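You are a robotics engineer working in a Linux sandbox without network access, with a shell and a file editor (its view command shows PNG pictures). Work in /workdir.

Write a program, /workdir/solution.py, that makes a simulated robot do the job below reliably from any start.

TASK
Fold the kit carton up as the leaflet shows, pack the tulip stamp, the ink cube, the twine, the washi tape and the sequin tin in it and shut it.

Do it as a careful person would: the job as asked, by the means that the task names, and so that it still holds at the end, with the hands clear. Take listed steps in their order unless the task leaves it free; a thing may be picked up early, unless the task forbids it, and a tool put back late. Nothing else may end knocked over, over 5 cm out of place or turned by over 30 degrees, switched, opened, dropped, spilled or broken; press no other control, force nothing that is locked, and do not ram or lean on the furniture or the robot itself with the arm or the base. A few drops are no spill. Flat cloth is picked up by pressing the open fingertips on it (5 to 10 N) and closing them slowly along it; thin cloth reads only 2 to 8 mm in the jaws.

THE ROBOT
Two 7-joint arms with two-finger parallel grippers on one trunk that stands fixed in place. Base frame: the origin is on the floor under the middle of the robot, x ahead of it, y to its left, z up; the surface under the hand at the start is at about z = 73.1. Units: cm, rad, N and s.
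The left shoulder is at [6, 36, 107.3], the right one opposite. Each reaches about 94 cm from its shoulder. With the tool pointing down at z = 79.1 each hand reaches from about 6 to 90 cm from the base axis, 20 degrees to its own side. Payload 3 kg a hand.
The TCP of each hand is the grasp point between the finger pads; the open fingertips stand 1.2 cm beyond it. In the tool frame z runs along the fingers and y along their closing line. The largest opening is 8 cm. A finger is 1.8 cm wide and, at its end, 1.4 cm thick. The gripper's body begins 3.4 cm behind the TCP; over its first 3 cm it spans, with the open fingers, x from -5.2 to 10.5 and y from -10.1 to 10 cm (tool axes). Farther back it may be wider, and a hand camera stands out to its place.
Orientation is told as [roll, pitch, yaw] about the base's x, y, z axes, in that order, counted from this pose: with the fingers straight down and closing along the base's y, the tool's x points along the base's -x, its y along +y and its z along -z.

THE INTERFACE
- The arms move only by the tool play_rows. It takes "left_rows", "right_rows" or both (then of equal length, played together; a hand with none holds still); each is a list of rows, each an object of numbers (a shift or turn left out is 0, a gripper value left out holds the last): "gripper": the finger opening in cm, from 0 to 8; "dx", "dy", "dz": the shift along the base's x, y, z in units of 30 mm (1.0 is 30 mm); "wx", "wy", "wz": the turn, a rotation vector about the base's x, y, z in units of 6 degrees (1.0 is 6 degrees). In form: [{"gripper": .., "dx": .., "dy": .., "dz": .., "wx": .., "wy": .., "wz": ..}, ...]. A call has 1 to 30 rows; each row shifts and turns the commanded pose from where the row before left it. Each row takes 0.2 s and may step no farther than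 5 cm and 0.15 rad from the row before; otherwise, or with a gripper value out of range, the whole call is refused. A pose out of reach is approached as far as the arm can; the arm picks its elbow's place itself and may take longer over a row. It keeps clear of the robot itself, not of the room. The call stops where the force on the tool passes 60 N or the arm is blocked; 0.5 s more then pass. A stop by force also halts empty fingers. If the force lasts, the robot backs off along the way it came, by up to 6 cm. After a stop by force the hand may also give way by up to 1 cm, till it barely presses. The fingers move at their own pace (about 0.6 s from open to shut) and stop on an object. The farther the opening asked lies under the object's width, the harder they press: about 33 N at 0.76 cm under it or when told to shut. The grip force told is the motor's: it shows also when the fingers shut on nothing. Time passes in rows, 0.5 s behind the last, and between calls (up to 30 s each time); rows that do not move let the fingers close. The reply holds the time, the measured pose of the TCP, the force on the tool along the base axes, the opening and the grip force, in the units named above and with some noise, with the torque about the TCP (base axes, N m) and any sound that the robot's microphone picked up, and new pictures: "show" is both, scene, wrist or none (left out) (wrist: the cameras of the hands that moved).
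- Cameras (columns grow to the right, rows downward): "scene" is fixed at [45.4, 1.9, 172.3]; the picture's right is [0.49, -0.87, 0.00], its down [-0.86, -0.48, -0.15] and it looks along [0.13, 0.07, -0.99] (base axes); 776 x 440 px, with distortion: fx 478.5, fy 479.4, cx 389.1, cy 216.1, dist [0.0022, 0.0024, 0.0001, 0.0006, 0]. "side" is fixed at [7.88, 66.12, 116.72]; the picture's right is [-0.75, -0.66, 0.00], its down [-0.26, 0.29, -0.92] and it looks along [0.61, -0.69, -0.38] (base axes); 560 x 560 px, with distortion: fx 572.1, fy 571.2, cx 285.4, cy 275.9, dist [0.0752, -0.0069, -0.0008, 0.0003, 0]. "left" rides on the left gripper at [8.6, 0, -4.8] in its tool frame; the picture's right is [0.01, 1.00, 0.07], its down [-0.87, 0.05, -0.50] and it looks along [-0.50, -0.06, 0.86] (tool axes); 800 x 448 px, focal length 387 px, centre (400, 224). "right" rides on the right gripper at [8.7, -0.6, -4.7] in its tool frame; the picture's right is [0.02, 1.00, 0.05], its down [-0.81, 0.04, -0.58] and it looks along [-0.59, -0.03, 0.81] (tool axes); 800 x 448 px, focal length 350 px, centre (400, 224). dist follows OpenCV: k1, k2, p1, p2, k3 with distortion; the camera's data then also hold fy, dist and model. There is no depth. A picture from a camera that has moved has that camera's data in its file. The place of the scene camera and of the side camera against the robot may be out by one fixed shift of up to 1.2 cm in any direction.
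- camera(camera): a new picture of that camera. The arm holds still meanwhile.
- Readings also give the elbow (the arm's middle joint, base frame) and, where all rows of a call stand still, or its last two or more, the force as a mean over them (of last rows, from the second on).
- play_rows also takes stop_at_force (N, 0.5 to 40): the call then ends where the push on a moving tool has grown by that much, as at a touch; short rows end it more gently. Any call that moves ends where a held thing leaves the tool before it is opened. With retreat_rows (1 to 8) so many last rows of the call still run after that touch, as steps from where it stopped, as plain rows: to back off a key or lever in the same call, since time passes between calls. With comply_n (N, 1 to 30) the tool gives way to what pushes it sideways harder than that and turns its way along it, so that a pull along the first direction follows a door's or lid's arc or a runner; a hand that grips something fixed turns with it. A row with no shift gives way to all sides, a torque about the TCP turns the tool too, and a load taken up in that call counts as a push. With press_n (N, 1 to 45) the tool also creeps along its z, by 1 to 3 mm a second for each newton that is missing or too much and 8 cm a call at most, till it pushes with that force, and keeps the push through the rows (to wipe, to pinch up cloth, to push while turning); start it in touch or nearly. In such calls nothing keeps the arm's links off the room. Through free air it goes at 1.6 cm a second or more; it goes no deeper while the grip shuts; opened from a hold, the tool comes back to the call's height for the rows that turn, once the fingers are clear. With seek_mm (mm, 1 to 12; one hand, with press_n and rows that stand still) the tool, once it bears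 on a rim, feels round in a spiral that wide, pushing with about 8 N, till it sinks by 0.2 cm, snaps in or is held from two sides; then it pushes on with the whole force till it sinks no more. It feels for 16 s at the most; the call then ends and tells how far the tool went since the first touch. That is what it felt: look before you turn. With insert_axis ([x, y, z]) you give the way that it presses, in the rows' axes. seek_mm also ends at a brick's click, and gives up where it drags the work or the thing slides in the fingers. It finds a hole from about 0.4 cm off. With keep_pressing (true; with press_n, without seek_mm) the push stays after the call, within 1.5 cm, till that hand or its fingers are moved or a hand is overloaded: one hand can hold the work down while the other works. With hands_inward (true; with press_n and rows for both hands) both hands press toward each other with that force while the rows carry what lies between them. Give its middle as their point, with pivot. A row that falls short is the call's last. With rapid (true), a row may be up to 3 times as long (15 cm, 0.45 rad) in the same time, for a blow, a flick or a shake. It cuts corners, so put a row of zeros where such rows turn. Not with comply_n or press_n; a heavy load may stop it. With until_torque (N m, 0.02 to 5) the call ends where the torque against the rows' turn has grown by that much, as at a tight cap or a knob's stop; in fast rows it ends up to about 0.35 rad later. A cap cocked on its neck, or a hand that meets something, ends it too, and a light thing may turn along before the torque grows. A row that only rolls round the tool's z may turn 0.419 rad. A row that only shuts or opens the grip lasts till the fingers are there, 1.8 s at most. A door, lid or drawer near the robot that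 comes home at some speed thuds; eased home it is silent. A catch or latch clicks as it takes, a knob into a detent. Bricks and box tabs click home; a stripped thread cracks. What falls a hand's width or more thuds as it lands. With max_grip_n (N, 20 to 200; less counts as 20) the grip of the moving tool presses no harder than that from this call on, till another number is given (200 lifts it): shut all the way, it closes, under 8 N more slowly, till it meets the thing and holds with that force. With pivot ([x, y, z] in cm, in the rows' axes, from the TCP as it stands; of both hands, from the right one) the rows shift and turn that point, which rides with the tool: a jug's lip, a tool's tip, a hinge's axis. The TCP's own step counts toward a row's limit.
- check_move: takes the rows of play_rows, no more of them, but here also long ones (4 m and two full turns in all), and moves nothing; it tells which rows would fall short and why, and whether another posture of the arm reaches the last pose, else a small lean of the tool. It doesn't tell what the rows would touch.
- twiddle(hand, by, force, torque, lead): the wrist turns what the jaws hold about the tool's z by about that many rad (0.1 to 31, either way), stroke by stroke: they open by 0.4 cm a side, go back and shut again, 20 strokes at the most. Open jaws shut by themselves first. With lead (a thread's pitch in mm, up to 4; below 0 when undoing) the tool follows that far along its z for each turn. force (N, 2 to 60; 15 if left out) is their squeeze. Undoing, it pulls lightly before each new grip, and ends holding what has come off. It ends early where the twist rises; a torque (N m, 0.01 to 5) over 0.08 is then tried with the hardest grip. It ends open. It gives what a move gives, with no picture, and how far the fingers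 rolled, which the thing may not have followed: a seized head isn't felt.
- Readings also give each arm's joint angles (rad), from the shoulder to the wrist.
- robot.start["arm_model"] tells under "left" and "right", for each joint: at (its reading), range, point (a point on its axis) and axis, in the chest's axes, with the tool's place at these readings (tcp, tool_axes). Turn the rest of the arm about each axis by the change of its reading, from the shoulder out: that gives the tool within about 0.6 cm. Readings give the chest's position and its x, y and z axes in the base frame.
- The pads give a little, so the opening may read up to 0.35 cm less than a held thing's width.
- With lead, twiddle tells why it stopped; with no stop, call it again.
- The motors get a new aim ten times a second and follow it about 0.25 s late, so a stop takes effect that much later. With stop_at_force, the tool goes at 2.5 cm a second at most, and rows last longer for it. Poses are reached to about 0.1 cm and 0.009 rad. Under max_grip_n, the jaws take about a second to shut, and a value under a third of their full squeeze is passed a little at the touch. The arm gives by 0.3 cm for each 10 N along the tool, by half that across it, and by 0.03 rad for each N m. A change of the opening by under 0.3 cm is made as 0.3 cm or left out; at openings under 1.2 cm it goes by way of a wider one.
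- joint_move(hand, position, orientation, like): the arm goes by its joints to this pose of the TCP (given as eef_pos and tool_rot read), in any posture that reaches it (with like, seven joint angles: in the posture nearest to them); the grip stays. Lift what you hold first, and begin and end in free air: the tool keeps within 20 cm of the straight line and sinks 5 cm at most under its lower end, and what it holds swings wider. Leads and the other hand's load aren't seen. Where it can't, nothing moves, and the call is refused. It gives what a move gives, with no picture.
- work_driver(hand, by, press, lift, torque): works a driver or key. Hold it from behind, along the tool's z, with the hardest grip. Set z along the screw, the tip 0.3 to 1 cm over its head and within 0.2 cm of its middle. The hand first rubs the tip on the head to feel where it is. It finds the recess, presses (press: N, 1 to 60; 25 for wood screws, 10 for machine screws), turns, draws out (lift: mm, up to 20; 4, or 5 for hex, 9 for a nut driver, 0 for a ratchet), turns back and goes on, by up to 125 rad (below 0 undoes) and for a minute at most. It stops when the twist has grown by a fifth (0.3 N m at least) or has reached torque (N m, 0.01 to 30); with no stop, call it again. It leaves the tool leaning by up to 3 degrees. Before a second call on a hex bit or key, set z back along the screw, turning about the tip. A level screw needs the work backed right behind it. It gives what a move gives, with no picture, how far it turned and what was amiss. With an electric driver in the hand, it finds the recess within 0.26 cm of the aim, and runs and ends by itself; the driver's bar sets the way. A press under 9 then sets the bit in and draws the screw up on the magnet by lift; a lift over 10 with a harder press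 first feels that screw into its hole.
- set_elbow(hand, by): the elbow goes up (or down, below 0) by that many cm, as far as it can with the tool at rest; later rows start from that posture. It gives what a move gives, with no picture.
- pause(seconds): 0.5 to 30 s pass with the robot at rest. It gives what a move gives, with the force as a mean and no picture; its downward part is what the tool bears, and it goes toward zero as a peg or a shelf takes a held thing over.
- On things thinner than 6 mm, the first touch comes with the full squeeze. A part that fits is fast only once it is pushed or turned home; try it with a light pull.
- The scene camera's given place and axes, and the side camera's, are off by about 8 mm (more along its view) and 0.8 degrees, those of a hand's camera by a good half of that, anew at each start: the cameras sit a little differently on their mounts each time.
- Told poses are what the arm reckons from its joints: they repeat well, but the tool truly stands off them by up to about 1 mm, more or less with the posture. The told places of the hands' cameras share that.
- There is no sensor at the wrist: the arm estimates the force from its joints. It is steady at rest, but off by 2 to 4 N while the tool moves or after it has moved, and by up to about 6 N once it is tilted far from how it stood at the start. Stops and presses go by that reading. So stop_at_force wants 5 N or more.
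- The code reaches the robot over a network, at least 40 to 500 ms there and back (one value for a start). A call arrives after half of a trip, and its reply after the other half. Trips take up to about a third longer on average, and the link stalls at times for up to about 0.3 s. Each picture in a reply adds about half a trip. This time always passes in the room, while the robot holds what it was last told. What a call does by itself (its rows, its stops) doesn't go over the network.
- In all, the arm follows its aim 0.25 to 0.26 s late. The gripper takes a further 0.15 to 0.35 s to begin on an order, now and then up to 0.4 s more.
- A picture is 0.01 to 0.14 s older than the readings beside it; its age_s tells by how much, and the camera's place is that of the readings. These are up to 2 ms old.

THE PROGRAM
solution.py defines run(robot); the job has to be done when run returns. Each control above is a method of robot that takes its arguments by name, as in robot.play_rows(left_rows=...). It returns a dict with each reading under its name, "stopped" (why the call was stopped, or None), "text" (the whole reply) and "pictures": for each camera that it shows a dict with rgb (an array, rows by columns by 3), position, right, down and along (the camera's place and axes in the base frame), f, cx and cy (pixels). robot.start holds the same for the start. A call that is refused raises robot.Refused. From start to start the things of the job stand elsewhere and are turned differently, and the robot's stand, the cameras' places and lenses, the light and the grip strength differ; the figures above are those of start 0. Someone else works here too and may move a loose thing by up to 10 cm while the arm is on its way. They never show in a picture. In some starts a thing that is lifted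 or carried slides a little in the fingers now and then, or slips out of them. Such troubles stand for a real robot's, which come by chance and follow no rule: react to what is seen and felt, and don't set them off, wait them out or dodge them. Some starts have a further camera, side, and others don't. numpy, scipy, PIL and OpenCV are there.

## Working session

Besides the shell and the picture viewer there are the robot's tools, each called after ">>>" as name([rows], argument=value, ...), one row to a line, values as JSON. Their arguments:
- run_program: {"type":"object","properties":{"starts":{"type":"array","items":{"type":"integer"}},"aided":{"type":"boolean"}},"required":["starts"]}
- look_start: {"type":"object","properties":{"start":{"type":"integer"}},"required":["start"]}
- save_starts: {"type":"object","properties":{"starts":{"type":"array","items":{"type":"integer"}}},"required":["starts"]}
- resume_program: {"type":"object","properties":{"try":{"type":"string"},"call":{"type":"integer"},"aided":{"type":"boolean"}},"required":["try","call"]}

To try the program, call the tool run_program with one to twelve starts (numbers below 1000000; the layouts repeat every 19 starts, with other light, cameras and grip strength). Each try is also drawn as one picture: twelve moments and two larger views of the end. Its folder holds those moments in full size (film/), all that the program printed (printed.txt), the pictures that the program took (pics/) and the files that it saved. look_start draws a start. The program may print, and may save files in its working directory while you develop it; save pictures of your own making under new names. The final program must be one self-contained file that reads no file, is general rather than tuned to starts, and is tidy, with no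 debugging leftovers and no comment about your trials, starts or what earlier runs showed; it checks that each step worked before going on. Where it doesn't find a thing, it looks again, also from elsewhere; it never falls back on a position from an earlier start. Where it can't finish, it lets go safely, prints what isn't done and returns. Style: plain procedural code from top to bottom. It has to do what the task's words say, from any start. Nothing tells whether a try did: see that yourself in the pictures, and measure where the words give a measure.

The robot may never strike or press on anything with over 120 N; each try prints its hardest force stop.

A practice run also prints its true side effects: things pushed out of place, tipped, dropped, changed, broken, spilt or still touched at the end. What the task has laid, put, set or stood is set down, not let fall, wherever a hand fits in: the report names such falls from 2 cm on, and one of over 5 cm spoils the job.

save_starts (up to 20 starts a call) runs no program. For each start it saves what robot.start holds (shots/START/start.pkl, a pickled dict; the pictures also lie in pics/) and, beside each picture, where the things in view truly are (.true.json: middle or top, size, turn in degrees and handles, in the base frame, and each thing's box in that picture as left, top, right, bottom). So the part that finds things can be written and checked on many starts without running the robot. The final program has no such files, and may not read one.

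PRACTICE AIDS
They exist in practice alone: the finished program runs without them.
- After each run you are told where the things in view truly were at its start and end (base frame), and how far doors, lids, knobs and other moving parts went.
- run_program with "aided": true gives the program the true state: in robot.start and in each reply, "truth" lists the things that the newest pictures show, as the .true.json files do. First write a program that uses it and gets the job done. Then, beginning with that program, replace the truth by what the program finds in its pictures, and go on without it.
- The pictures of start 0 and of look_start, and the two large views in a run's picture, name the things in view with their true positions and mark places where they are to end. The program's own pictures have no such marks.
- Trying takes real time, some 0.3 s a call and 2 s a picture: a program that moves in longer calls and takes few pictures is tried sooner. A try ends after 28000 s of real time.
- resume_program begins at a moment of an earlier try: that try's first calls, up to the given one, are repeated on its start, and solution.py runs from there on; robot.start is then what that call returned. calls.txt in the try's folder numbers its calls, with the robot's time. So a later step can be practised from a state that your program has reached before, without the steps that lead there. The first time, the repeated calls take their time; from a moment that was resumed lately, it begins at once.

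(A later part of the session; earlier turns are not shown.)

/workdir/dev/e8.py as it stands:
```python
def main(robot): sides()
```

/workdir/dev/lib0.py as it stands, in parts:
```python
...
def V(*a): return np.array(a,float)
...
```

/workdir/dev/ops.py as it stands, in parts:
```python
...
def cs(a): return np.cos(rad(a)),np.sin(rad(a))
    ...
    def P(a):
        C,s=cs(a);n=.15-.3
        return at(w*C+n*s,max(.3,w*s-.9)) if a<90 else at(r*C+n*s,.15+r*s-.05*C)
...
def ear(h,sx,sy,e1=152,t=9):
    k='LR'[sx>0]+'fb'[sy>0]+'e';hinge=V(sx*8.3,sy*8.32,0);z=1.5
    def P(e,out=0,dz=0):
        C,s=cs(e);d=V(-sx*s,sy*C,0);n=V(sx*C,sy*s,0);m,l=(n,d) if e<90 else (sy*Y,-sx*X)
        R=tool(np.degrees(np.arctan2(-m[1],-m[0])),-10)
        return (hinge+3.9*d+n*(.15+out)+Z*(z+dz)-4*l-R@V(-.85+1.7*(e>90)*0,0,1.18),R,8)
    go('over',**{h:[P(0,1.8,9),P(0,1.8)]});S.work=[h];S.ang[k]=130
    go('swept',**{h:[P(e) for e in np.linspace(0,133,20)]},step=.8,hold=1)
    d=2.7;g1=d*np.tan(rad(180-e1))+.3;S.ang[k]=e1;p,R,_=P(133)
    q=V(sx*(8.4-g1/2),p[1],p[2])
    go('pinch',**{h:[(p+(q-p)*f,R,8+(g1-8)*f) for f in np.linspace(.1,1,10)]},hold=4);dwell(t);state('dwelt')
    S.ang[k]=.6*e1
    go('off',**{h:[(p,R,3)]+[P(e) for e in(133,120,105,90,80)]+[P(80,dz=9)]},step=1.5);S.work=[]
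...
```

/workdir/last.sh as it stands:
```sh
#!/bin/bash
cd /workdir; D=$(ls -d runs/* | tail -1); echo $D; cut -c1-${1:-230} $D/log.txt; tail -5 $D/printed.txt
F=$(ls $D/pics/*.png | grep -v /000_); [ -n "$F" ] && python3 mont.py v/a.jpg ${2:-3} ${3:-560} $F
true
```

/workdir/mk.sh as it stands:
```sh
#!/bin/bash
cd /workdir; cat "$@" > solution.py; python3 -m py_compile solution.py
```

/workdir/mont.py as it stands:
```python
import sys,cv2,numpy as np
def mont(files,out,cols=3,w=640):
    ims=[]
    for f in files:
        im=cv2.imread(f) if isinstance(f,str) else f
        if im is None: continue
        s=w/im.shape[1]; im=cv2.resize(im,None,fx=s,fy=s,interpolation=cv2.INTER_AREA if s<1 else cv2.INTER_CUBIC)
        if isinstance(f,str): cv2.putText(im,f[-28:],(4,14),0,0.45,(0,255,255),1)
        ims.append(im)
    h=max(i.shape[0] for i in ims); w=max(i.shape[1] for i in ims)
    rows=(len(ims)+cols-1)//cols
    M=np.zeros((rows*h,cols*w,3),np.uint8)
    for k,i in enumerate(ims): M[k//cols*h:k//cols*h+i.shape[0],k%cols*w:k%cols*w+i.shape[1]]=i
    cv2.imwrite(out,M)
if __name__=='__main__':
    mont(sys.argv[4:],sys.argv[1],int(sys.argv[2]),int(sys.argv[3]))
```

```bash
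cd /workdir && for d in $(ls -d runs/* | tail -3); do echo $d; grep -v '^over\|^hover\|^fold\|^lift\|^a \|^press' $d/log.txt | cut -c1-140; done
```

```text
runs/026_start12
pre1.7 t17 n9 R[-13.36,-6.77,1.35] F[-9,-5,2] g0.0 C[0.8,0.5,0.2] y3 t0 
b1 t20 n10 R[-12.93,-6.73,3.29] F[-6,-3,1] g0.0 C[0.8,0.5,0.2] y4 t0 Ls=22
b2 t27 n12 R[-12.22,-6.55,4.41] F[-4,2,1] g0.0 C[0.6,0.4,0.2] y4 t0 Ls=44
off t30 n13 R[-15.77,-6.57,12.36] F[4,1,-1] g0.0 C[0.4,0.2,0.2] y3 t0 Ls=18
pre0.3 t38 n16 R[14.7,-6.83,1.57] F[12,-2,-3] g0.0 C[-0.0,0.2,0.2] y2 t0 Ls=18 Rs=1
b1 t40 n17 R[14.22,-6.84,3.5] F[12,-3,0] g0.0 C[-0.0,0.2,0.2] y2 t0 Ls=18 Rs=24
b2 t46 n19 R[13.35,-6.72,4.58] F[7,-2,0] g0.0 C[0.1,0.2,0.2] y2 t0 Ls=18 Rs=46
off t49 n20 R[15.56,-6.56,12.44] F[3,0,0] g0.0 C[0.2,0.1,0.2] y2 t0 Ls=18 Rs=19
dwelt t81 n29 R[-5.48,-7.12,3.35] F[4,0,7] g0.0 C[0.2,0.0,0.2] y0 t0 Ls=155 Lfe=-61 Lbe=-61
off t85 n30 R[-11.11,-7.1,12.61] F[3,2,0] g0.0 C[0.1,0.0,0.2] y0 t0 Ls=92 Rs=19 Lfe=-33 Lbe=-33
dwelt t105 n34 R[5.63,-6.99,3.5] F[0,0,11] g0.0 C[-0.1,-0.1,0.2] y0 t0 Rs=152 Rfe=-50 Lbe=-33 Rbe=-50
off t108 n35 R[11.0,-7.11,12.62] F[2,0,0] g0.0 C[-0.1,-0.1,0.2] y0 t0 Ls=92 Rs=90 Rfe=-25 Lbe=-33 Rbe=-25
runs/026_start32
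pre0.9 t16 n7 R[-14.23,-6.59,1.41] F[-10,-2,4] g0.0 C[0.2,0.0,0.1] y1 t0 
b1 t19 n8 R[-13.73,-6.61,3.19] F[-5,-1,-3] g0.0 C[0.4,0.1,0.1] y1 t0 Ls=20
b2 t26 n10 R[-13.09,-6.54,4.31] F[-7,0,-1] g0.0 C[0.4,0.1,0.1] y1 t0 Ls=36
off t30 n11 R[-15.69,-6.61,12.42] F[0,1,-1] g0.0 C[0.4,0.1,0.1] y1 t0 Ls=13
pre0.6 t40 n15 R[14.61,-6.77,1.66] F[10,-1,-2] g0.0 C[0.1,0.1,0.1] y0 t0 Ls=13 Rs=2
b1 t43 n16 R[14.05,-6.78,3.55] F[10,-1,-4] g0.0 C[0.1,0.1,0.1] y0 t0 Ls=13 Rs=25
b2 t50 n18 R[13.13,-6.59,4.48] F[5,1,-1] g0.0 C[0.1,0.1,0.1] y0 t0 Ls=13 Rs=46
off t53 n19 R[15.67,-6.58,12.49] F[1,0,1] g0.0 C[0.1,0.1,0.1] y0 t0 Ls=13 Rs=20
dwelt t89 n28 R[-5.25,-6.94,3.51] F[1,3,10] g0.0 C[0.4,-0.0,0.1] y1 t0 Ls=152 Lfe=-51 Lbe=-51
off t93 n29 R[-10.94,-7.01,12.59] F[0,2,0] g0.0 C[0.4,-0.0,0.1] y1 t0 Ls=90 Rs=20 Lfe=-26 Lbe=-26
dwelt t115 n33 R[5.78,-7.03,3.51] F[0,-1,11] g0.0 C[0.1,-0.1,0.1] y0 t0 Rs=154 Rfe=-54 Lbe=-26 Rbe=-54
off t118 n34 R[11.12,-7.04,12.55] F[1,2,0] g0.0 C[0.1,-0.1,0.1] y0 t0 Ls=90 Rs=91 Rfe=-28 Lbe=-26 Rbe=-28
runs/026_start9
pre0.7 t15 n7 R[-14.42,-6.57,1.46] F[-12,-2,7] g0.0 C[0.1,0.0,0.1] y0 t0 
b1 t18 n8 R[-13.87,-6.62,3.25] F[-8,-4,-4] g0.0 C[0.3,0.0,0.1] y0 t0 Ls=20
b2 t25 n10 R[-13.09,-6.52,4.41] F[-8,-2,-2] g0.0 C[0.3,0.0,0.1] y0 t0 Ls=38
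off t28 n11 R[-15.68,-6.53,12.43] F[-1,0,0] g0.0 C[0.3,0.0,0.1] y0 t0 Ls=14
pre0.7 t37 n15 R[14.56,-6.74,1.75] F[11,-3,0] g0.0 C[0.1,0.0,0.1] y-1 t0 Ls=14 Rs=2
b1 t40 n16 R[13.96,-6.75,3.61] F[8,-3,-2] g0.0 C[0.1,0.0,0.1] y-1 t0 Ls=14 Rs=25
b2 t47 n18 R[13.13,-6.55,4.54] F[5,-1,-4] g0.0 C[0.1,0.0,0.1] y-1 t0 Ls=14 Rs=46
off t50 n19 R[15.82,-6.55,12.53] F[0,0,0] g0.0 C[0.1,0.0,0.1] y-1 t0 Ls=14 Rs=19
dwelt t84 n28 R[-5.25,-7.06,3.42] F[-1,0,11] g0.0 C[0.2,0.0,0.1] y1 t0 Ls=156 Lfe=-62 Lbe=-62
off t87 n29 R[-10.92,-7.06,12.61] F[0,1,0] g0.0 C[0.2,0.0,0.1] y1 t0 Ls=92 Rs=19 Lfe=-33 Lbe=-33
dwelt t108 n33 R[5.86,-7.13,3.51] F[-2,-5,12] g0.0 C[0.1,-0.1,0.1] y0 t0 Rs=154 Rfe=-56 Lbe=-33 Rbe=-56
off t112 n34 R[11.19,-7.03,12.62] F[-1,-1,1] g0.0 C[0.1,-0.1,0.1] y0 t0 Ls=92 Rs=91 Rfe=-28 Lbe=-33 Rbe=-28
```

```bash
cd /workdir && python3 - <<'E'
s=open('dev/ops.py').read()
s=s.replace("m,l=(n,d) if e<90 else (sy*Y,-sx*X)","C,s=cs(np.clip(e,5,90));l=V(-sx*s,sy*C,0);m=V(sx*C,sy*s,0)")
s=s.replace("[P(0,1.8,9),P(0,1.8)]","[P(5,5,9),P(5,5)]").replace("np.linspace(0,133,20)","np.linspace(5,133,20)").replace("hinge=V(sx*8.3,","hinge=V(sx*8.17,")
open('dev/ops.py','w').write(s)
E
echo "def main(robot): ears();front();front2()" > dev/e8.py; ./mk.sh dev/lib0.py dev/ops.py dev/e8.py
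```

```text
(no output)
```

>>> resume_program(try="026_start32", call=33, aided=true)

```text
start 32: the program ran to its end; ended at 361 s after 63 calls; force stops 0; side effects: kit box front is still touched; kit box inner is still touched; kit box back is still touched; kit box lid is still touched; picture: runs/027_start32/film.png
truly, at the start (base frame, cm): kit carton middle [57.2, -1.3, 73.4], turned -9.0 degrees; tulip stamp middle [81.4, 0.3, 74.3], turned 153.0 degrees; kit carton inside top [57.3, -1.1, 73.6], turned -9.0 degrees; ink cube middle [78.8, 13.1, 74.2], turned -39.0 degrees; twine middle [71.6, -18.4, 74.3], turned -81.0 degrees; washi tape middle [80.9, -32.5, 74.1], turned 16.0 degrees; sequin tin middle [77.4, -5.0, 74.2], turned -159.0 degrees; model window wall middle [62.9, -45.0, 79.6], turned -15.0 degrees; model tulip middle [51.6, -47.4, 76.9], turned -105.0 degrees; kit carton back wall middle [58.9, 9.8, 73.4], turned to -0.0 degrees (shut 90.0, open 0.0); kit carton inner wall middle [54.7, -18.0, 73.4], turned to 0.0 degrees (shut 90.0, open 0.0); kit carton lid middle [60.6, 20.4, 73.4], turned to 0.0 degrees (shut 90.0, open 0.0); kit carton wall top middle [55.1, -15.2, 73.4], turned to -0.0 degrees (shut 90.0, open 0.0); kit carton left lid wing middle [51.0, 22.2, 73.4], turned to 0.0 degrees (shut 90.0, open 0.0); kit carton left back ear middle [48.4, 11.4, 73.4], turned to 0.0 degrees (shut 90.0, open 0.0); kit carton right lid wing middle [70.2, 19.3, 73.4], turned to 0.0 degrees (shut 90.0, open 0.0)
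truly, at the end (base frame, cm): kit carton middle [58.1, -1.1, 73.5], turned -9.0 degrees; tulip stamp middle [81.4, 0.3, 74.3], turned 153.0 degrees; kit carton inside top [58.1, -1.0, 73.6], turned -9.0 degrees; ink cube middle [78.8, 13.1, 74.2], turned -39.0 degrees; twine middle [71.7, -18.4, 74.3], turned -81.0 degrees; washi tape middle [80.9, -32.5, 74.1], turned 16.0 degrees; sequin tin middle [77.4, -5.0, 74.2], turned -159.0 degrees; kit carton wall top middle [56.8, -9.4, 78.6], turned to 93.9 degrees (shut 90.0, open 0.0); kit carton inner wall middle [57.0, -8.2, 76.2], turned to 66.3 degrees (shut 90.0, open 0.0); kit carton front wall middle [56.8, -9.7, 76.0], turned to 89.1 degrees (shut 90.0, open 0.0); kit carton lid middle [61.4, 20.5, 73.4], turned to 0.0 degrees (shut 90.0, open 0.0); kit carton left front ear middle [51.7, -8.6, 76.0], turned to 89.9 degrees (shut 90.0, open 0.0); kit carton right front ear middle [62.0, -10.2, 76.0], turned to 89.7 degrees (shut 90.0, open 0.0); kit carton back wall middle [59.8, 10.0, 73.4], turned to 0.1 degrees (shut 90.0, open 0.0); kit carton left lid wing middle [51.9, 22.3, 73.4], turned to 0.1 degrees (shut 90.0, open 0.0); kit carton right lid wing middle [71.0, 19.4, 73.4], turned to 0.1 degrees (shut 90.0, open 0.0)
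truly, parts that move: kit carton back wall turns from 90 (shut) to 0 (open) degrees: -0 at the start, -0.2 to 0.7 on the way, 0.1 at the end; kit carton inner wall turns from 90 (shut) to 0 (open) degrees: 0 at the start, 0 to 66.3 on the way, 66.3 at the end; kit carton lid turns from 90 (shut) to 0 (open) degrees: 0 at the start, 0 to 0 on the way, 0 at the end; kit carton wall top turns from 90 (shut) to 0 (open) degrees: -0 at the start, -0 to 93.9 on the way, 93.9 at the end; kit carton left lid wing turns from 90 (shut) to 0 (open) degrees: 0 at the start, 0 to 0.1 on the way, 0.1 at the end; kit carton left back ear turns from 90 (shut) to 0 (open) degrees: 0 at the start, -50.7 to 150.9 on the way, 89.6 at the end; kit carton right lid wing turns from 90 (shut) to 0 (open) degrees: 0 at the start, 0 to 0.1 on the way, 0.1 at the end; kit carton left front ear turns from 90 (shut) to 0 (open) degrees: -0 at the start, -50.7 to 154.7 on the way, 89.9 at the end
```

```bash
cd /workdir && ./last.sh 200 3 500 | grep -v '^over\|^hover\|^dwelt\|^lift'
```

```text
runs/027_start32
press t127 n5 R[11.3,-7.08,12.59] F[2,2,1] g0.0 C[0.2,-0.1,0.1] y0 t0 Rs=91 Rfe=-28 Lbe=-26 Rbe=-28
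swept t138 n7 R[9.29,-6.78,2.59] F[-1,-2,0] g8.0 C[0.1,0.0,0.1] y0 t0 Rs=89 Rfe=134 Lbe=-26 Rbe=-28
pinch t142 n8 R[7.64,-6.74,2.58] F[2,0,2] g1.74 C[0.1,-0.1,0.1] y0 t0 Rs=89 Rfe=152 Rbe=-28
off t156 n10 R[8.49,-9.34,11.6] F[0,-1,0] g8.0 C[0.1,-0.1,0.1] y0 t0 Rs=84 Rfe=91 Lbe=-26 Rbe=-28
swept t167 n12 R[-9.14,-6.67,2.56] F[1,-1,0] g8.0 C[0.1,-0.1,0.1] y0 t0 Ls=88 Lfe=136 Lbe=-26 Rbe=-28
pinch t170 n13 R[-7.47,-6.71,2.6] F[-2,1,-1] g1.74 C[0.1,-0.1,0.1] y0 t0 Ls=85 Lfe=155 Rbe=-28
off t184 n15 R[-8.42,-9.43,11.53] F[0,1,-1] g8.0 C[0.2,-0.1,0.1] y0 t0 Ls=82 Lfe=92 Lbe=-26 Rbe=-28
press t197 n21 L[-8.03,21.93,14.03] F[-1,-1,-1] g0.0 C[-0.0,0.1,0.1] y0 t0 Ls=82 Rs=84 Lfe=92 Rfe=91
swept t206 n23 L[-9.2,6.88,2.52] F[-1,0,0] g7.98 C[0.0,0.0,0.1] y0 t0 Ls=82 Rs=84 Lfe=92 Rfe=91 Lbe=130
pinch t211 n24 L[-7.49,6.81,2.61] F[0,0,1] g1.85 C[0.1,0.0,0.1] y0 t0 Ls=88 Rs=84 Lfe=92 Rfe=91 Lbe=151
off t225 n26 L[-8.36,9.46,11.5] F[-1,-2,-1] g8.0 C[0.1,0.0,0.1] y0 t0 Ls=81 Rs=84 Lfe=92 Rfe=91 Lbe=90
swept t236 n28 L[9.31,6.71,2.54] F[-2,1,0] g8.0 C[0.1,0.0,0.1] y0 t0 Ls=81 Rs=82 Lfe=92 Rfe=91 Rbe=134
pinch t240 n29 L[7.55,6.77,2.49] F[0,0,0] g1.83 C[0.1,0.0,0.1] y0 t0 Rs=90 Lfe=92 Rfe=91 Lbe=90 Rbe=152
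off t255 n31 L[8.55,9.51,11.48] F[-1,-2,0] g7.98 C[0.1,0.0,0.1] y0 t0 Ls=81 Rs=83 Lfe=92 Rfe=91 Rbe=90
end t266 n35 L[0.07,21.98,14.04] F[-1,-1,0] g7.98 C[0.0,0.0,0.1] y0 t0 Rbe=90
press t273 n38 R[0.05,-21.98,14.05] F[0,0,1] g0.0 C[0.3,0.0,0.1] y0 t0 Ls=81 Rs=83 Lbe=90 Rbe=90
pre0.6 t280 n41 R[0.06,-20.64,1.32] F[-1,-14,3] g0.0 C[0.0,0.0,0.1] y0 t0 Lfe=92 Rfe=91 Lbe=90 Rbe=90
b1 t283 n42 R[0.1,-20.07,3.42] F[0,-12,1] g0.0 C[0.1,0.1,0.1] y0 t0 Lfe=92 Rfe=91 Lbe=90 Rbe=90 fw=2 wt=11 iw=11
b2 t292 n44 R[0.05,-17.78,5.6] F[0,-5,4] g0.0 C[0.1,0.1,0.1] y0 t0 Lfe=92 Rfe=91 Lbe=90 Rbe=90 wt=47 iw=15
off t295 n45 R[-0.03,-21.7,12.24] F[-1,-1,-2] g0.0 C[0.1,0.1,0.1] y0 t0 Ls=81 Rs=83 Lbe=90 Rbe=90 wt=20 iw=4
b3 t304 n47 R[-0.02,-13.78,9.18] F[1,-2,-2] g0.0 C[0.2,0.1,0.2] y0 t1 Lfe=92 Rfe=91 Lbe=90 Rbe=90 fw=43 wt=37 iw=10 bw=1
up t307 n48 R[-0.01,-7.35,9.21] F[1,0,1] g0.0 C[0.2,0.1,0.1] y0 t0 Lfe=94 Rfe=93 Lbe=90 Rbe=90 fw=91 wt=35 iw=9
rest t324 n51 R[-0.07,-20.96,13.21] F[-1,0,-1] g6.01 C[0.2,0.1,0.1] y0 t0 Ls=81 Rs=83 Lbe=90 Rbe=90 wt=21 iw=4
press t332 n55 R[0.14,-21.03,13.2] F[-1,0,0] g6.01 C[0.2,-0.1,0.1] y0 t0 Lbe=90 Rbe=90 wt=21 iw=4
again t341 n57 R[-0.05,-10.16,9.75] F[1,-3,0] g5.98 C[0.0,0.0,0.2] y0 t1 Lfe=95 Rfe=97 fw=91 wt=35 iw=9 bw=1
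level t345 n58 R[-0.01,-8.75,6.97] F[-1,-5,6] g5.94 C[0.0,0.0,0.1] y0 t0 Lfe=106 Rfe=109 fw=92 wt=53 iw=35
down t347 n59 R[0.08,-8.68,6.61] F[-7,-11,29] g5.9 C[0.1,0.0,0.1] y0 t0 Lfe=106 Rfe=108 fw=92 wt=55 iw=39
catch t352 n60 R[-0.06,-7.29,5.5] F[3,-1,3] g3.15 C[0.1,0.0,0.1] y0 t0 Lfe=92 Rfe=91 fw=90 wt=78 iw=41
tuck140 t356 n62 R[-0.07,-7.43,5.2] F[-1,0,12] g2.81 C[0.1,0.0,0.1] y0 t0 Lfe=92 Rfe=91 fw=89 wt=84 iw=42
tuck160 t360 n63 R[-0.1,-7.85,4.59] F[-1,-1,1] g1.57 C[0.2,0.2,0.2] y0 t0 Lfe=90 Rfe=90 fw=89 wt=94 iw=66 STOP:stopped in row 10 (right hand): the held thing left the tool; the commanded pose
```

```bash
cd /workdir && ls && cat dev/lib0.py && cat dev/ops.py && cat dev/e8.py && cat mk.sh last.sh
```

```text
__pycache__
dev
last.sh
mk.sh
mont.py
pics
runs
shots
solution.py
start0
v
import numpy as np, cv2, json
from scipy.spatial.transform import Rotation as Rot
R0=np.diag([-1.,1,-1])
rad=np.radians
class Stop(Exception): pass
def run(robot):
    try: init(robot);frame();main(robot)
    except Stop: pass
class S: ang={};fake=False;work=()
def log(*a):
    with open('log.txt','a') as f: print(*a,file=f)
def Rx(d): return Rot.from_euler('x',d,degrees=True).as_matrix()
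def Ry(d): return Rot.from_euler('y',d,degrees=True).as_matrix()
def Rz(d): return Rot.from_euler('z',d,degrees=True).as_matrix()
def V(*a): return np.array(a,float)
def meas(h,r=None):
    r=r or S.r
    return np.array(r[h+'_eef_pos']),Rot.from_euler('xyz',r[h+'_tool_rot']).as_matrix()@R0
def init(robot):
    S.robot=robot;S.r=robot.start
    S.cmd={h:meas(h) for h in('left','right')}
    S.truth={}
    take(robot.start)
def take(r):
    if 'left_eef_pos' in r:
        S.r=r
        with open('replies.jsonl','a') as f: print(json.dumps({'n':S.robot._n,**{k:v for k,v in r.items() if k not in('pictures','text')}},default=str),file=f)
    S.now={}
    for t in r.get('truth') or []:
        S.truth[t['name']]=t; S.now[t['name']]=t
def frame():
    c=S.truth['kit carton']; yaw=c['yaw']
    S.o=V(c['centre'][0],c['centre'][1],getattr(S,'zt',c['foot_top_z'][0]))
    S.zt=S.o[2]
    S.F=Rz(yaw); S.yaw=yaw
def W(p,R): return S.o+S.F@np.asarray(p,float),S.F@R
def loc(h):
    p,R=meas(h); return S.F.T@(p-S.o)
AB={'left side':'Ls','right side':'Rs','left front ear':'Lfe','right front ear':'Rfe','left back ear':'Lbe','right back ear':'Rbe','front wall':'fw','wall top':'wt','inner wall':'iw','back wall':'bw','lid':'lid','left lid wing':'Lw','right lid wing':'Rw','lid flap':'fl'}
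def state(tag=''):
    r=S.r;s=f"{tag} t{r['time']:.0f} n{S.robot._n}"
    for h in getattr(S,'show',('left','right')):
        s+=f" {h[0].upper()}{np.round(loc(h),2).tolist()} F{np.round(S.F.T@r[h+'_contact_force']).astype(int).tolist()} g{r[h+'_finger_gap']}"
    c=S.now.get('kit carton')
    if c: s+=f" C{np.round(S.F.T@(V(*c['centre'])-S.o),1).tolist()} y{c['yaw']-S.yaw:.0f} t{c['tilt']}"
    s+=' '+' '.join(f"{v}={S.now['kit carton '+k]['now']:.0f}" for k,v in AB.items() if 'kit carton '+k in S.now and abs(S.now['kit carton '+k]['now'])>.5)
    if r['stopped']: s+=' STOP:'+str(r['stopped'])[:80]
    for l in r['text'].split('\n'):
        k=l.split(':')[0].replace('left','').replace('right','')
        if k not in('time','_eef_pos','_tool_rot','_contact_force','_moment','_finger_gap','_grasp_force','_joint angles','_elbow','chest position','stops so far','chest axes') and 'joints allow' not in k and 'mean' not in k and not k.startswith('stopped'): s+=' |'+l[:170]
    log(s.replace(', ',','))
def rows_of(h,poses,n_list):
    p,R=S.cmd[h];rows=[]
    for (q,Q,g),n in zip(poses,n_list):
        d=(q-p)/3/n;w=Rot.from_matrix(Q@R.T).as_rotvec(degrees=True)/6/n
        for i in range(n):
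            row=dict(zip(('dx','dy','dz','wx','wy','wz'),map(float,[*d,*w])))
            if g is not None: row['gripper']=float(g)
            rows.append(row)
        p,R=q,Q
    S.cmd[h]=(p,R)
    return rows
def go(tag='',left=None,right=None,step=3.,turn=7.,world=False,hold=0,**kw):
    hs={h:[((np.asarray(w[0],float),w[1]) if world else W(w[0],w[1]))+(w[2] if len(w)>2 else None,) for w in ws] for h,ws in(('left',left),('right',right)) if ws}
    m=max(len(v) for v in hs.values())
    ns=[1]*m
    for h,v in hs.items():
        v+=[v[-1]]*(m-len(v))
        p,R=S.cmd[h]
        for i,(q,Q,g) in enumerate(v):
            ns[i]=max(ns[i],int(np.ceil(max(np.linalg.norm(q-p)/step,np.degrees(Rot.from_matrix(Q@R.T).magnitude())/turn)-1e-6)));p,R=q,Q
    rows={h+'_rows':rows_of(h,v,ns)+[{'dx':0.}]*hold for h,v in hs.items()}
    n=sum(ns)+hold
    for i in range(0,n,30):
        k=dict(kw)
        if i+30<n: k.pop('show',None)
        take(S.robot.play_rows(**{a:b[i:i+30] for a,b in rows.items()},**k))
        if S.r['stopped']:
            for h in hs: S.cmd[h]=meas(h)
            if 'stop_at_force' not in kw: state(tag);cam('side');raise Stop()
            break
    if tag: state(tag)
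    return S.r
def jm(h,p,R,world=False,like=None):
    p,R=(np.asarray(p,float),R) if world else W(p,R)
    k={'like':list(like)} if like is not None else {}
    take(S.robot.joint_move(hand=h,position=[float(x) for x in p],orientation=[float(x) for x in Rot.from_matrix(R@R0).as_euler('xyz')],**k))
    S.cmd[h]=(p,R)
def cam(c):
    r=S.robot.camera(camera=c); take(r); return r['pictures'][c]

def tool(yaw,pitch=0,roll=0):
    """yaw: direction of the side opposite the camera; pitch>0 leans the body to that side (camera up)"""
    return Rz(yaw)@Ry(pitch)@Rx(roll)@R0
Z=V(0,0,1)
def cs(a): return np.cos(rad(a)),np.sin(rad(a))
def lean(u,d): return Rot.from_rotvec(rad(d)*np.cross(Z,u)).as_matrix()
def force(h): return S.F.T@S.r[h+'_contact_force']
def corner(R,u):
    c=min((R@V(i*.85,j*1.4,1.18) for i in(1,-1) for j in(1,-1)),key=lambda c:c[2]+c@u)
    return u*(c@u)+Z*c[2]
def press(h,p,R,g=8,depth=1.2):
    z=.3-corner(R,V(1,0,0))[2]
    go('hover',**{h:[((*p,12),R,g),((*p,z+1),R)]},hold=1)
    go('press',**{h:[((*p,z-depth),R)]},step=.3,hold=2);frame()
def lift(h,dz=11):
    p,R=S.cmd[h];go('',**{h:[(p+2*Z,R)]},world=True,step=.5);go('lift',**{h:[(p+dz*Z,R)]},world=True);frame()
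    if np.linalg.norm(meas(h)[0]-S.cmd[h][0])>.4: S.cmd[h]=meas(h)
def dwell(t=9): take(S.robot.pause(seconds=t))
def bite(h,k,c,u,w,R,top=45):
    R=lean(u,2)@R;c=V(*c,0);k0=corner(R,u)
    at=lambda s,z:(c+u*s+Z*z-k0,R,0)
    go('over',**{h:[at(w+1,11),at(w+1,1)]},hold=1)
    S.work=[h]
    go('',**{h:[at(w+1,.03),at(w-.3,.03)]},step=.3,hold=1)
    pre=.3
    for i in range(3):
        f=force(h)@u
        if f>10 or S.fake: break
        pre+=min(.6,(13-f)/14);go('',**{h:[at(w-pre,.03)]},step=.3,hold=1)
    state(f'pre{pre:.1f}')
    go('b1',**{h:[at(w*cs(a)[0]-pre,w*cs(a)[1]) for a in np.linspace(3,24,8)]},hold=1)
    go('',**{h:[at(w+1,1.5),at(w+1,.03)]},step=.5,hold=1)
    go('b2',**{h:[at(w-pre+.2,.03)]+[at(w*cs(a)[0]-pre+.2+.2*a/top,w*cs(a)[1]-.5) for a in np.linspace(7,top,12)]},step=.4,hold=1)
    S.ang[k]=.6*(top-15)
    go('off',**{h:[at(w+1,w*cs(top)[1]),at(w+1,11)]},step=1.2);S.work=[]
def overfold(h,k,c,u,w,R,a0,a1,t=9):
    c=V(*c,0);r=w-1
    def at(s,z):
        Q=R@Ry(-10*np.clip((w-s)/w*1.5,0,1));return (c+u*s+Z*z-corner(Q,u),Q,0)
    def P(a):
        C,s=cs(a);n=.15-.3
        return at(w*C+n*s,max(.3,w*s-.9)) if a<90 else at(r*C+n*s,.15+r*s-.05*C)
    go('over',**{h:[at(w+1,11),at(w+1,1.3)]},hold=1)
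    S.work=[h]
    go('',**{h:[at(w+1,.3)]+[P(a) for a in np.linspace(a0,90,14)]},step=.6)
    S.ang[k]=a1
    go('fold',**{h:[P(a) for a in np.linspace(90,a1,12)]},step=.6,hold=1);dwell(t);state('dwelt')
    S.ang[k]=.6*a1
    go('off',**{h:[P(a) for a in np.linspace(a1,90,6)]+[at(1.5,w),at(1.5,11)]},step=1.2);S.work=[]
def ear(h,sx,sy,e1=152,t=9):
    k='LR'[sx>0]+'fb'[sy>0]+'e';hinge=V(sx*8.17,sy*8.32,0);z=1.5
    def P(e,out=0,dz=0):
        C,s=cs(e);d=V(-sx*s,sy*C,0);n=V(sx*C,sy*s,0);C,s=cs(np.clip(e,5,90));l=V(-sx*s,sy*C,0);m=V(sx*C,sy*s,0)
        R=tool(np.degrees(np.arctan2(-m[1],-m[0])),-10)
        return (hinge+3.9*d+n*(.15+out)+Z*(z+dz)-4*l-R@V(-.85+1.7*(e>90)*0,0,1.18),R,8)
    go('over',**{h:[P(5,5,9),P(5,5)]});S.work=[h];S.ang[k]=130
    go('swept',**{h:[P(e) for e in np.linspace(5,133,20)]},step=.8,hold=1)
    d=2.7;g1=d*np.tan(rad(180-e1))+.3;S.ang[k]=e1;p,R,_=P(133)
    q=V(sx*(8.4-g1/2),p[1],p[2])
    go('pinch',**{h:[(p+(q-p)*f,R,8+(g1-8)*f) for f in np.linspace(.1,1,10)]},hold=4);dwell(t);state('dwelt')
    S.ang[k]=.6*e1
    go('off',**{h:[(p,R,3)]+[P(e) for e in(133,120,105,90,80)]+[P(80,dz=9)]},step=1.5);S.work=[]
X=V(1,0,0);Y=V(0,1,0)
def sides():
    S.show=['right']
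    go('a',left=[((0,13,14),tool(90,35),8)],right=[((-14,-15,14),tool(90,-15),0)])
    press('left',(0,2),tool(90,35))
    for s in(-1,1): bite('right','LR'[s>0]+'s',(s*8.17,-6.5),s*X,5.1,tool(90,-15));go('',right=[((s*12,-15,14),tool(90,-20)),((-s*12,-15,14),tool(90,-20))])
    lift('left');press('left',(-.7,10.5),tool(0,5))
    for s in(-1,1): overfold('right','LR'[s>0]+'s',(s*8.17,-7),s*X,5.1,tool(90,-20),17,163)
def ears():
    S.show=['right']
    lift('left');press('left',(0,18),tool(0,5))
    for s in(1,-1): ear('right',s,-1)
    go('',right=[((0,-18,14),tool(90,-20),8)]);lift('left');go('',left=[((-8,22,14),tool(0,-10),0)])
    S.show=['left']
    press('right',(0,-12),tool(90,-20))
    for s in(-1,1): ear('left',s,1)
    go('',left=[((0,22,14),tool(0,10),8)]);lift('right');go('end',right=[((0,-22,14),tool(0,20),0)])
    cam('side')

def chain(f,t,r):
    p=V(0,-8.68,.15)
    for a,l in((f,5.1),(f+min(t-8,92),.66),(f+t,r)): p=p+l*V(0,-cs(a)[0],cs(a)[1])
    return p+.15*V(0,-cs(a)[1],-cs(a)[0])
def front():
    S.show=['right'];R=tool(0,0);h='right'
    press('left',(-.2,11.5),tool(0,5))
    bite(h,'wt',(0,-13.9),-Y,5.4,tool(0,5),top=62)
    S.work=[h]
    def face(p,l=2): Q=lean(-Y,l)@R;return (p-Q@V(0,1.4,1.18),Q,0)
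    def inner(p,g): return (p-Y*g/2+1.18*Z,R,g)
    def P(f,t=42):
        e=chain(f,t,4.86)
        return face(e-1.3*Z+.2*Y if f+t<88 else chain(f,t,3.56)+.2*Y,2+max(0,f-46)*.35)
    go('',right=[face(V(0,-20.2,6)),face(V(0,-20.2,2))],hold=1)
    go('b3',right=[face(V(0,-20.2,.7))]+[P(0,t) for t in(22,28,35)]+[P(f) for f in np.linspace(3,46,10)],step=.7,hold=1)
    S.ang.update(fw=90,wt=34,iw=8)
    go('up',right=[P(f) for f in np.linspace(50,91,12)],step=.7,hold=1);dwell();state('dwelt');cam('side')
    S.ang.update(fw=54,wt=20,iw=3)
    go('rest',right=[P(f,t) for f,t in np.linspace((90,42),(45,18),8)]+[face(V(0,-17,12)),inner(V(0,-18,12),6)],step=1)
    lift('left',6);press('left',(-.4,19),tool(0,5))
def front2():
    S.show=['right'];R=tool(0,0);h='right';S.work=[h]
    def inner(p,g): return (p-Y*g/2+1.18*Z,R,g)
    S.ang.update(fw=90,wt=80,iw=10)
    go('again',right=[inner(chain(f,t,3.7)-1.4*Y,6) for f,t in np.linspace((42,18),(90,45),14)],step=.7,hold=1)
    go('level',right=[inner(chain(91,t,3.7)-1.4*Y,6) for t in np.linspace(50,90,10)],step=.7,hold=1)
    S.ang.update(wt=90,iw=30);r=2.5
    go('down',right=[inner(chain(91,t,r),6) for t in np.linspace(93,120,6)],hold=1)
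    go('catch',right=[inner(chain(90,120,r),g) for g in np.linspace(6,3.2,16)],hold=1);cam('side')
    for t0 in(120,140,160):
        S.ang.update(iw=t0-70)
        go(f'tuck{t0+20}',right=[inner(chain(90,t,r),chain(90,t,r)[1]+8.9+.2*(t>170)) for t in np.linspace(t0,t0+20,8)],hold=2)
    go('pinch',right=[(V(0,-8.35,3.9),R,.5)],hold=4)
    go('open',right=[(V(0,-8.35,3.9),R,4)],hold=3)
    go('off',right=[(V(0,-8.35,13),R,4),(V(0,-20,13),R,4)]);S.work=[]
    lift('left');cam('side');S.ang.update(Ls=90,Rs=90,Lfe=90,Rfe=90)
def main(robot): ears();front();front2()
#!/bin/bash
cd /workdir; cat "$@" > solution.py; python3 -m py_compile solution.py
#!/bin/bash
cd /workdir; D=$(ls -d runs/* | tail -1); echo $D; cut -c1-${1:-230} $D/log.txt; tail -5 $D/printed.txt
F=$(ls $D/pics/*.png | grep -v /000_); [ -n "$F" ] && python3 mont.py v/a.jpg ${2:-3} ${3:-560} $F
true
```

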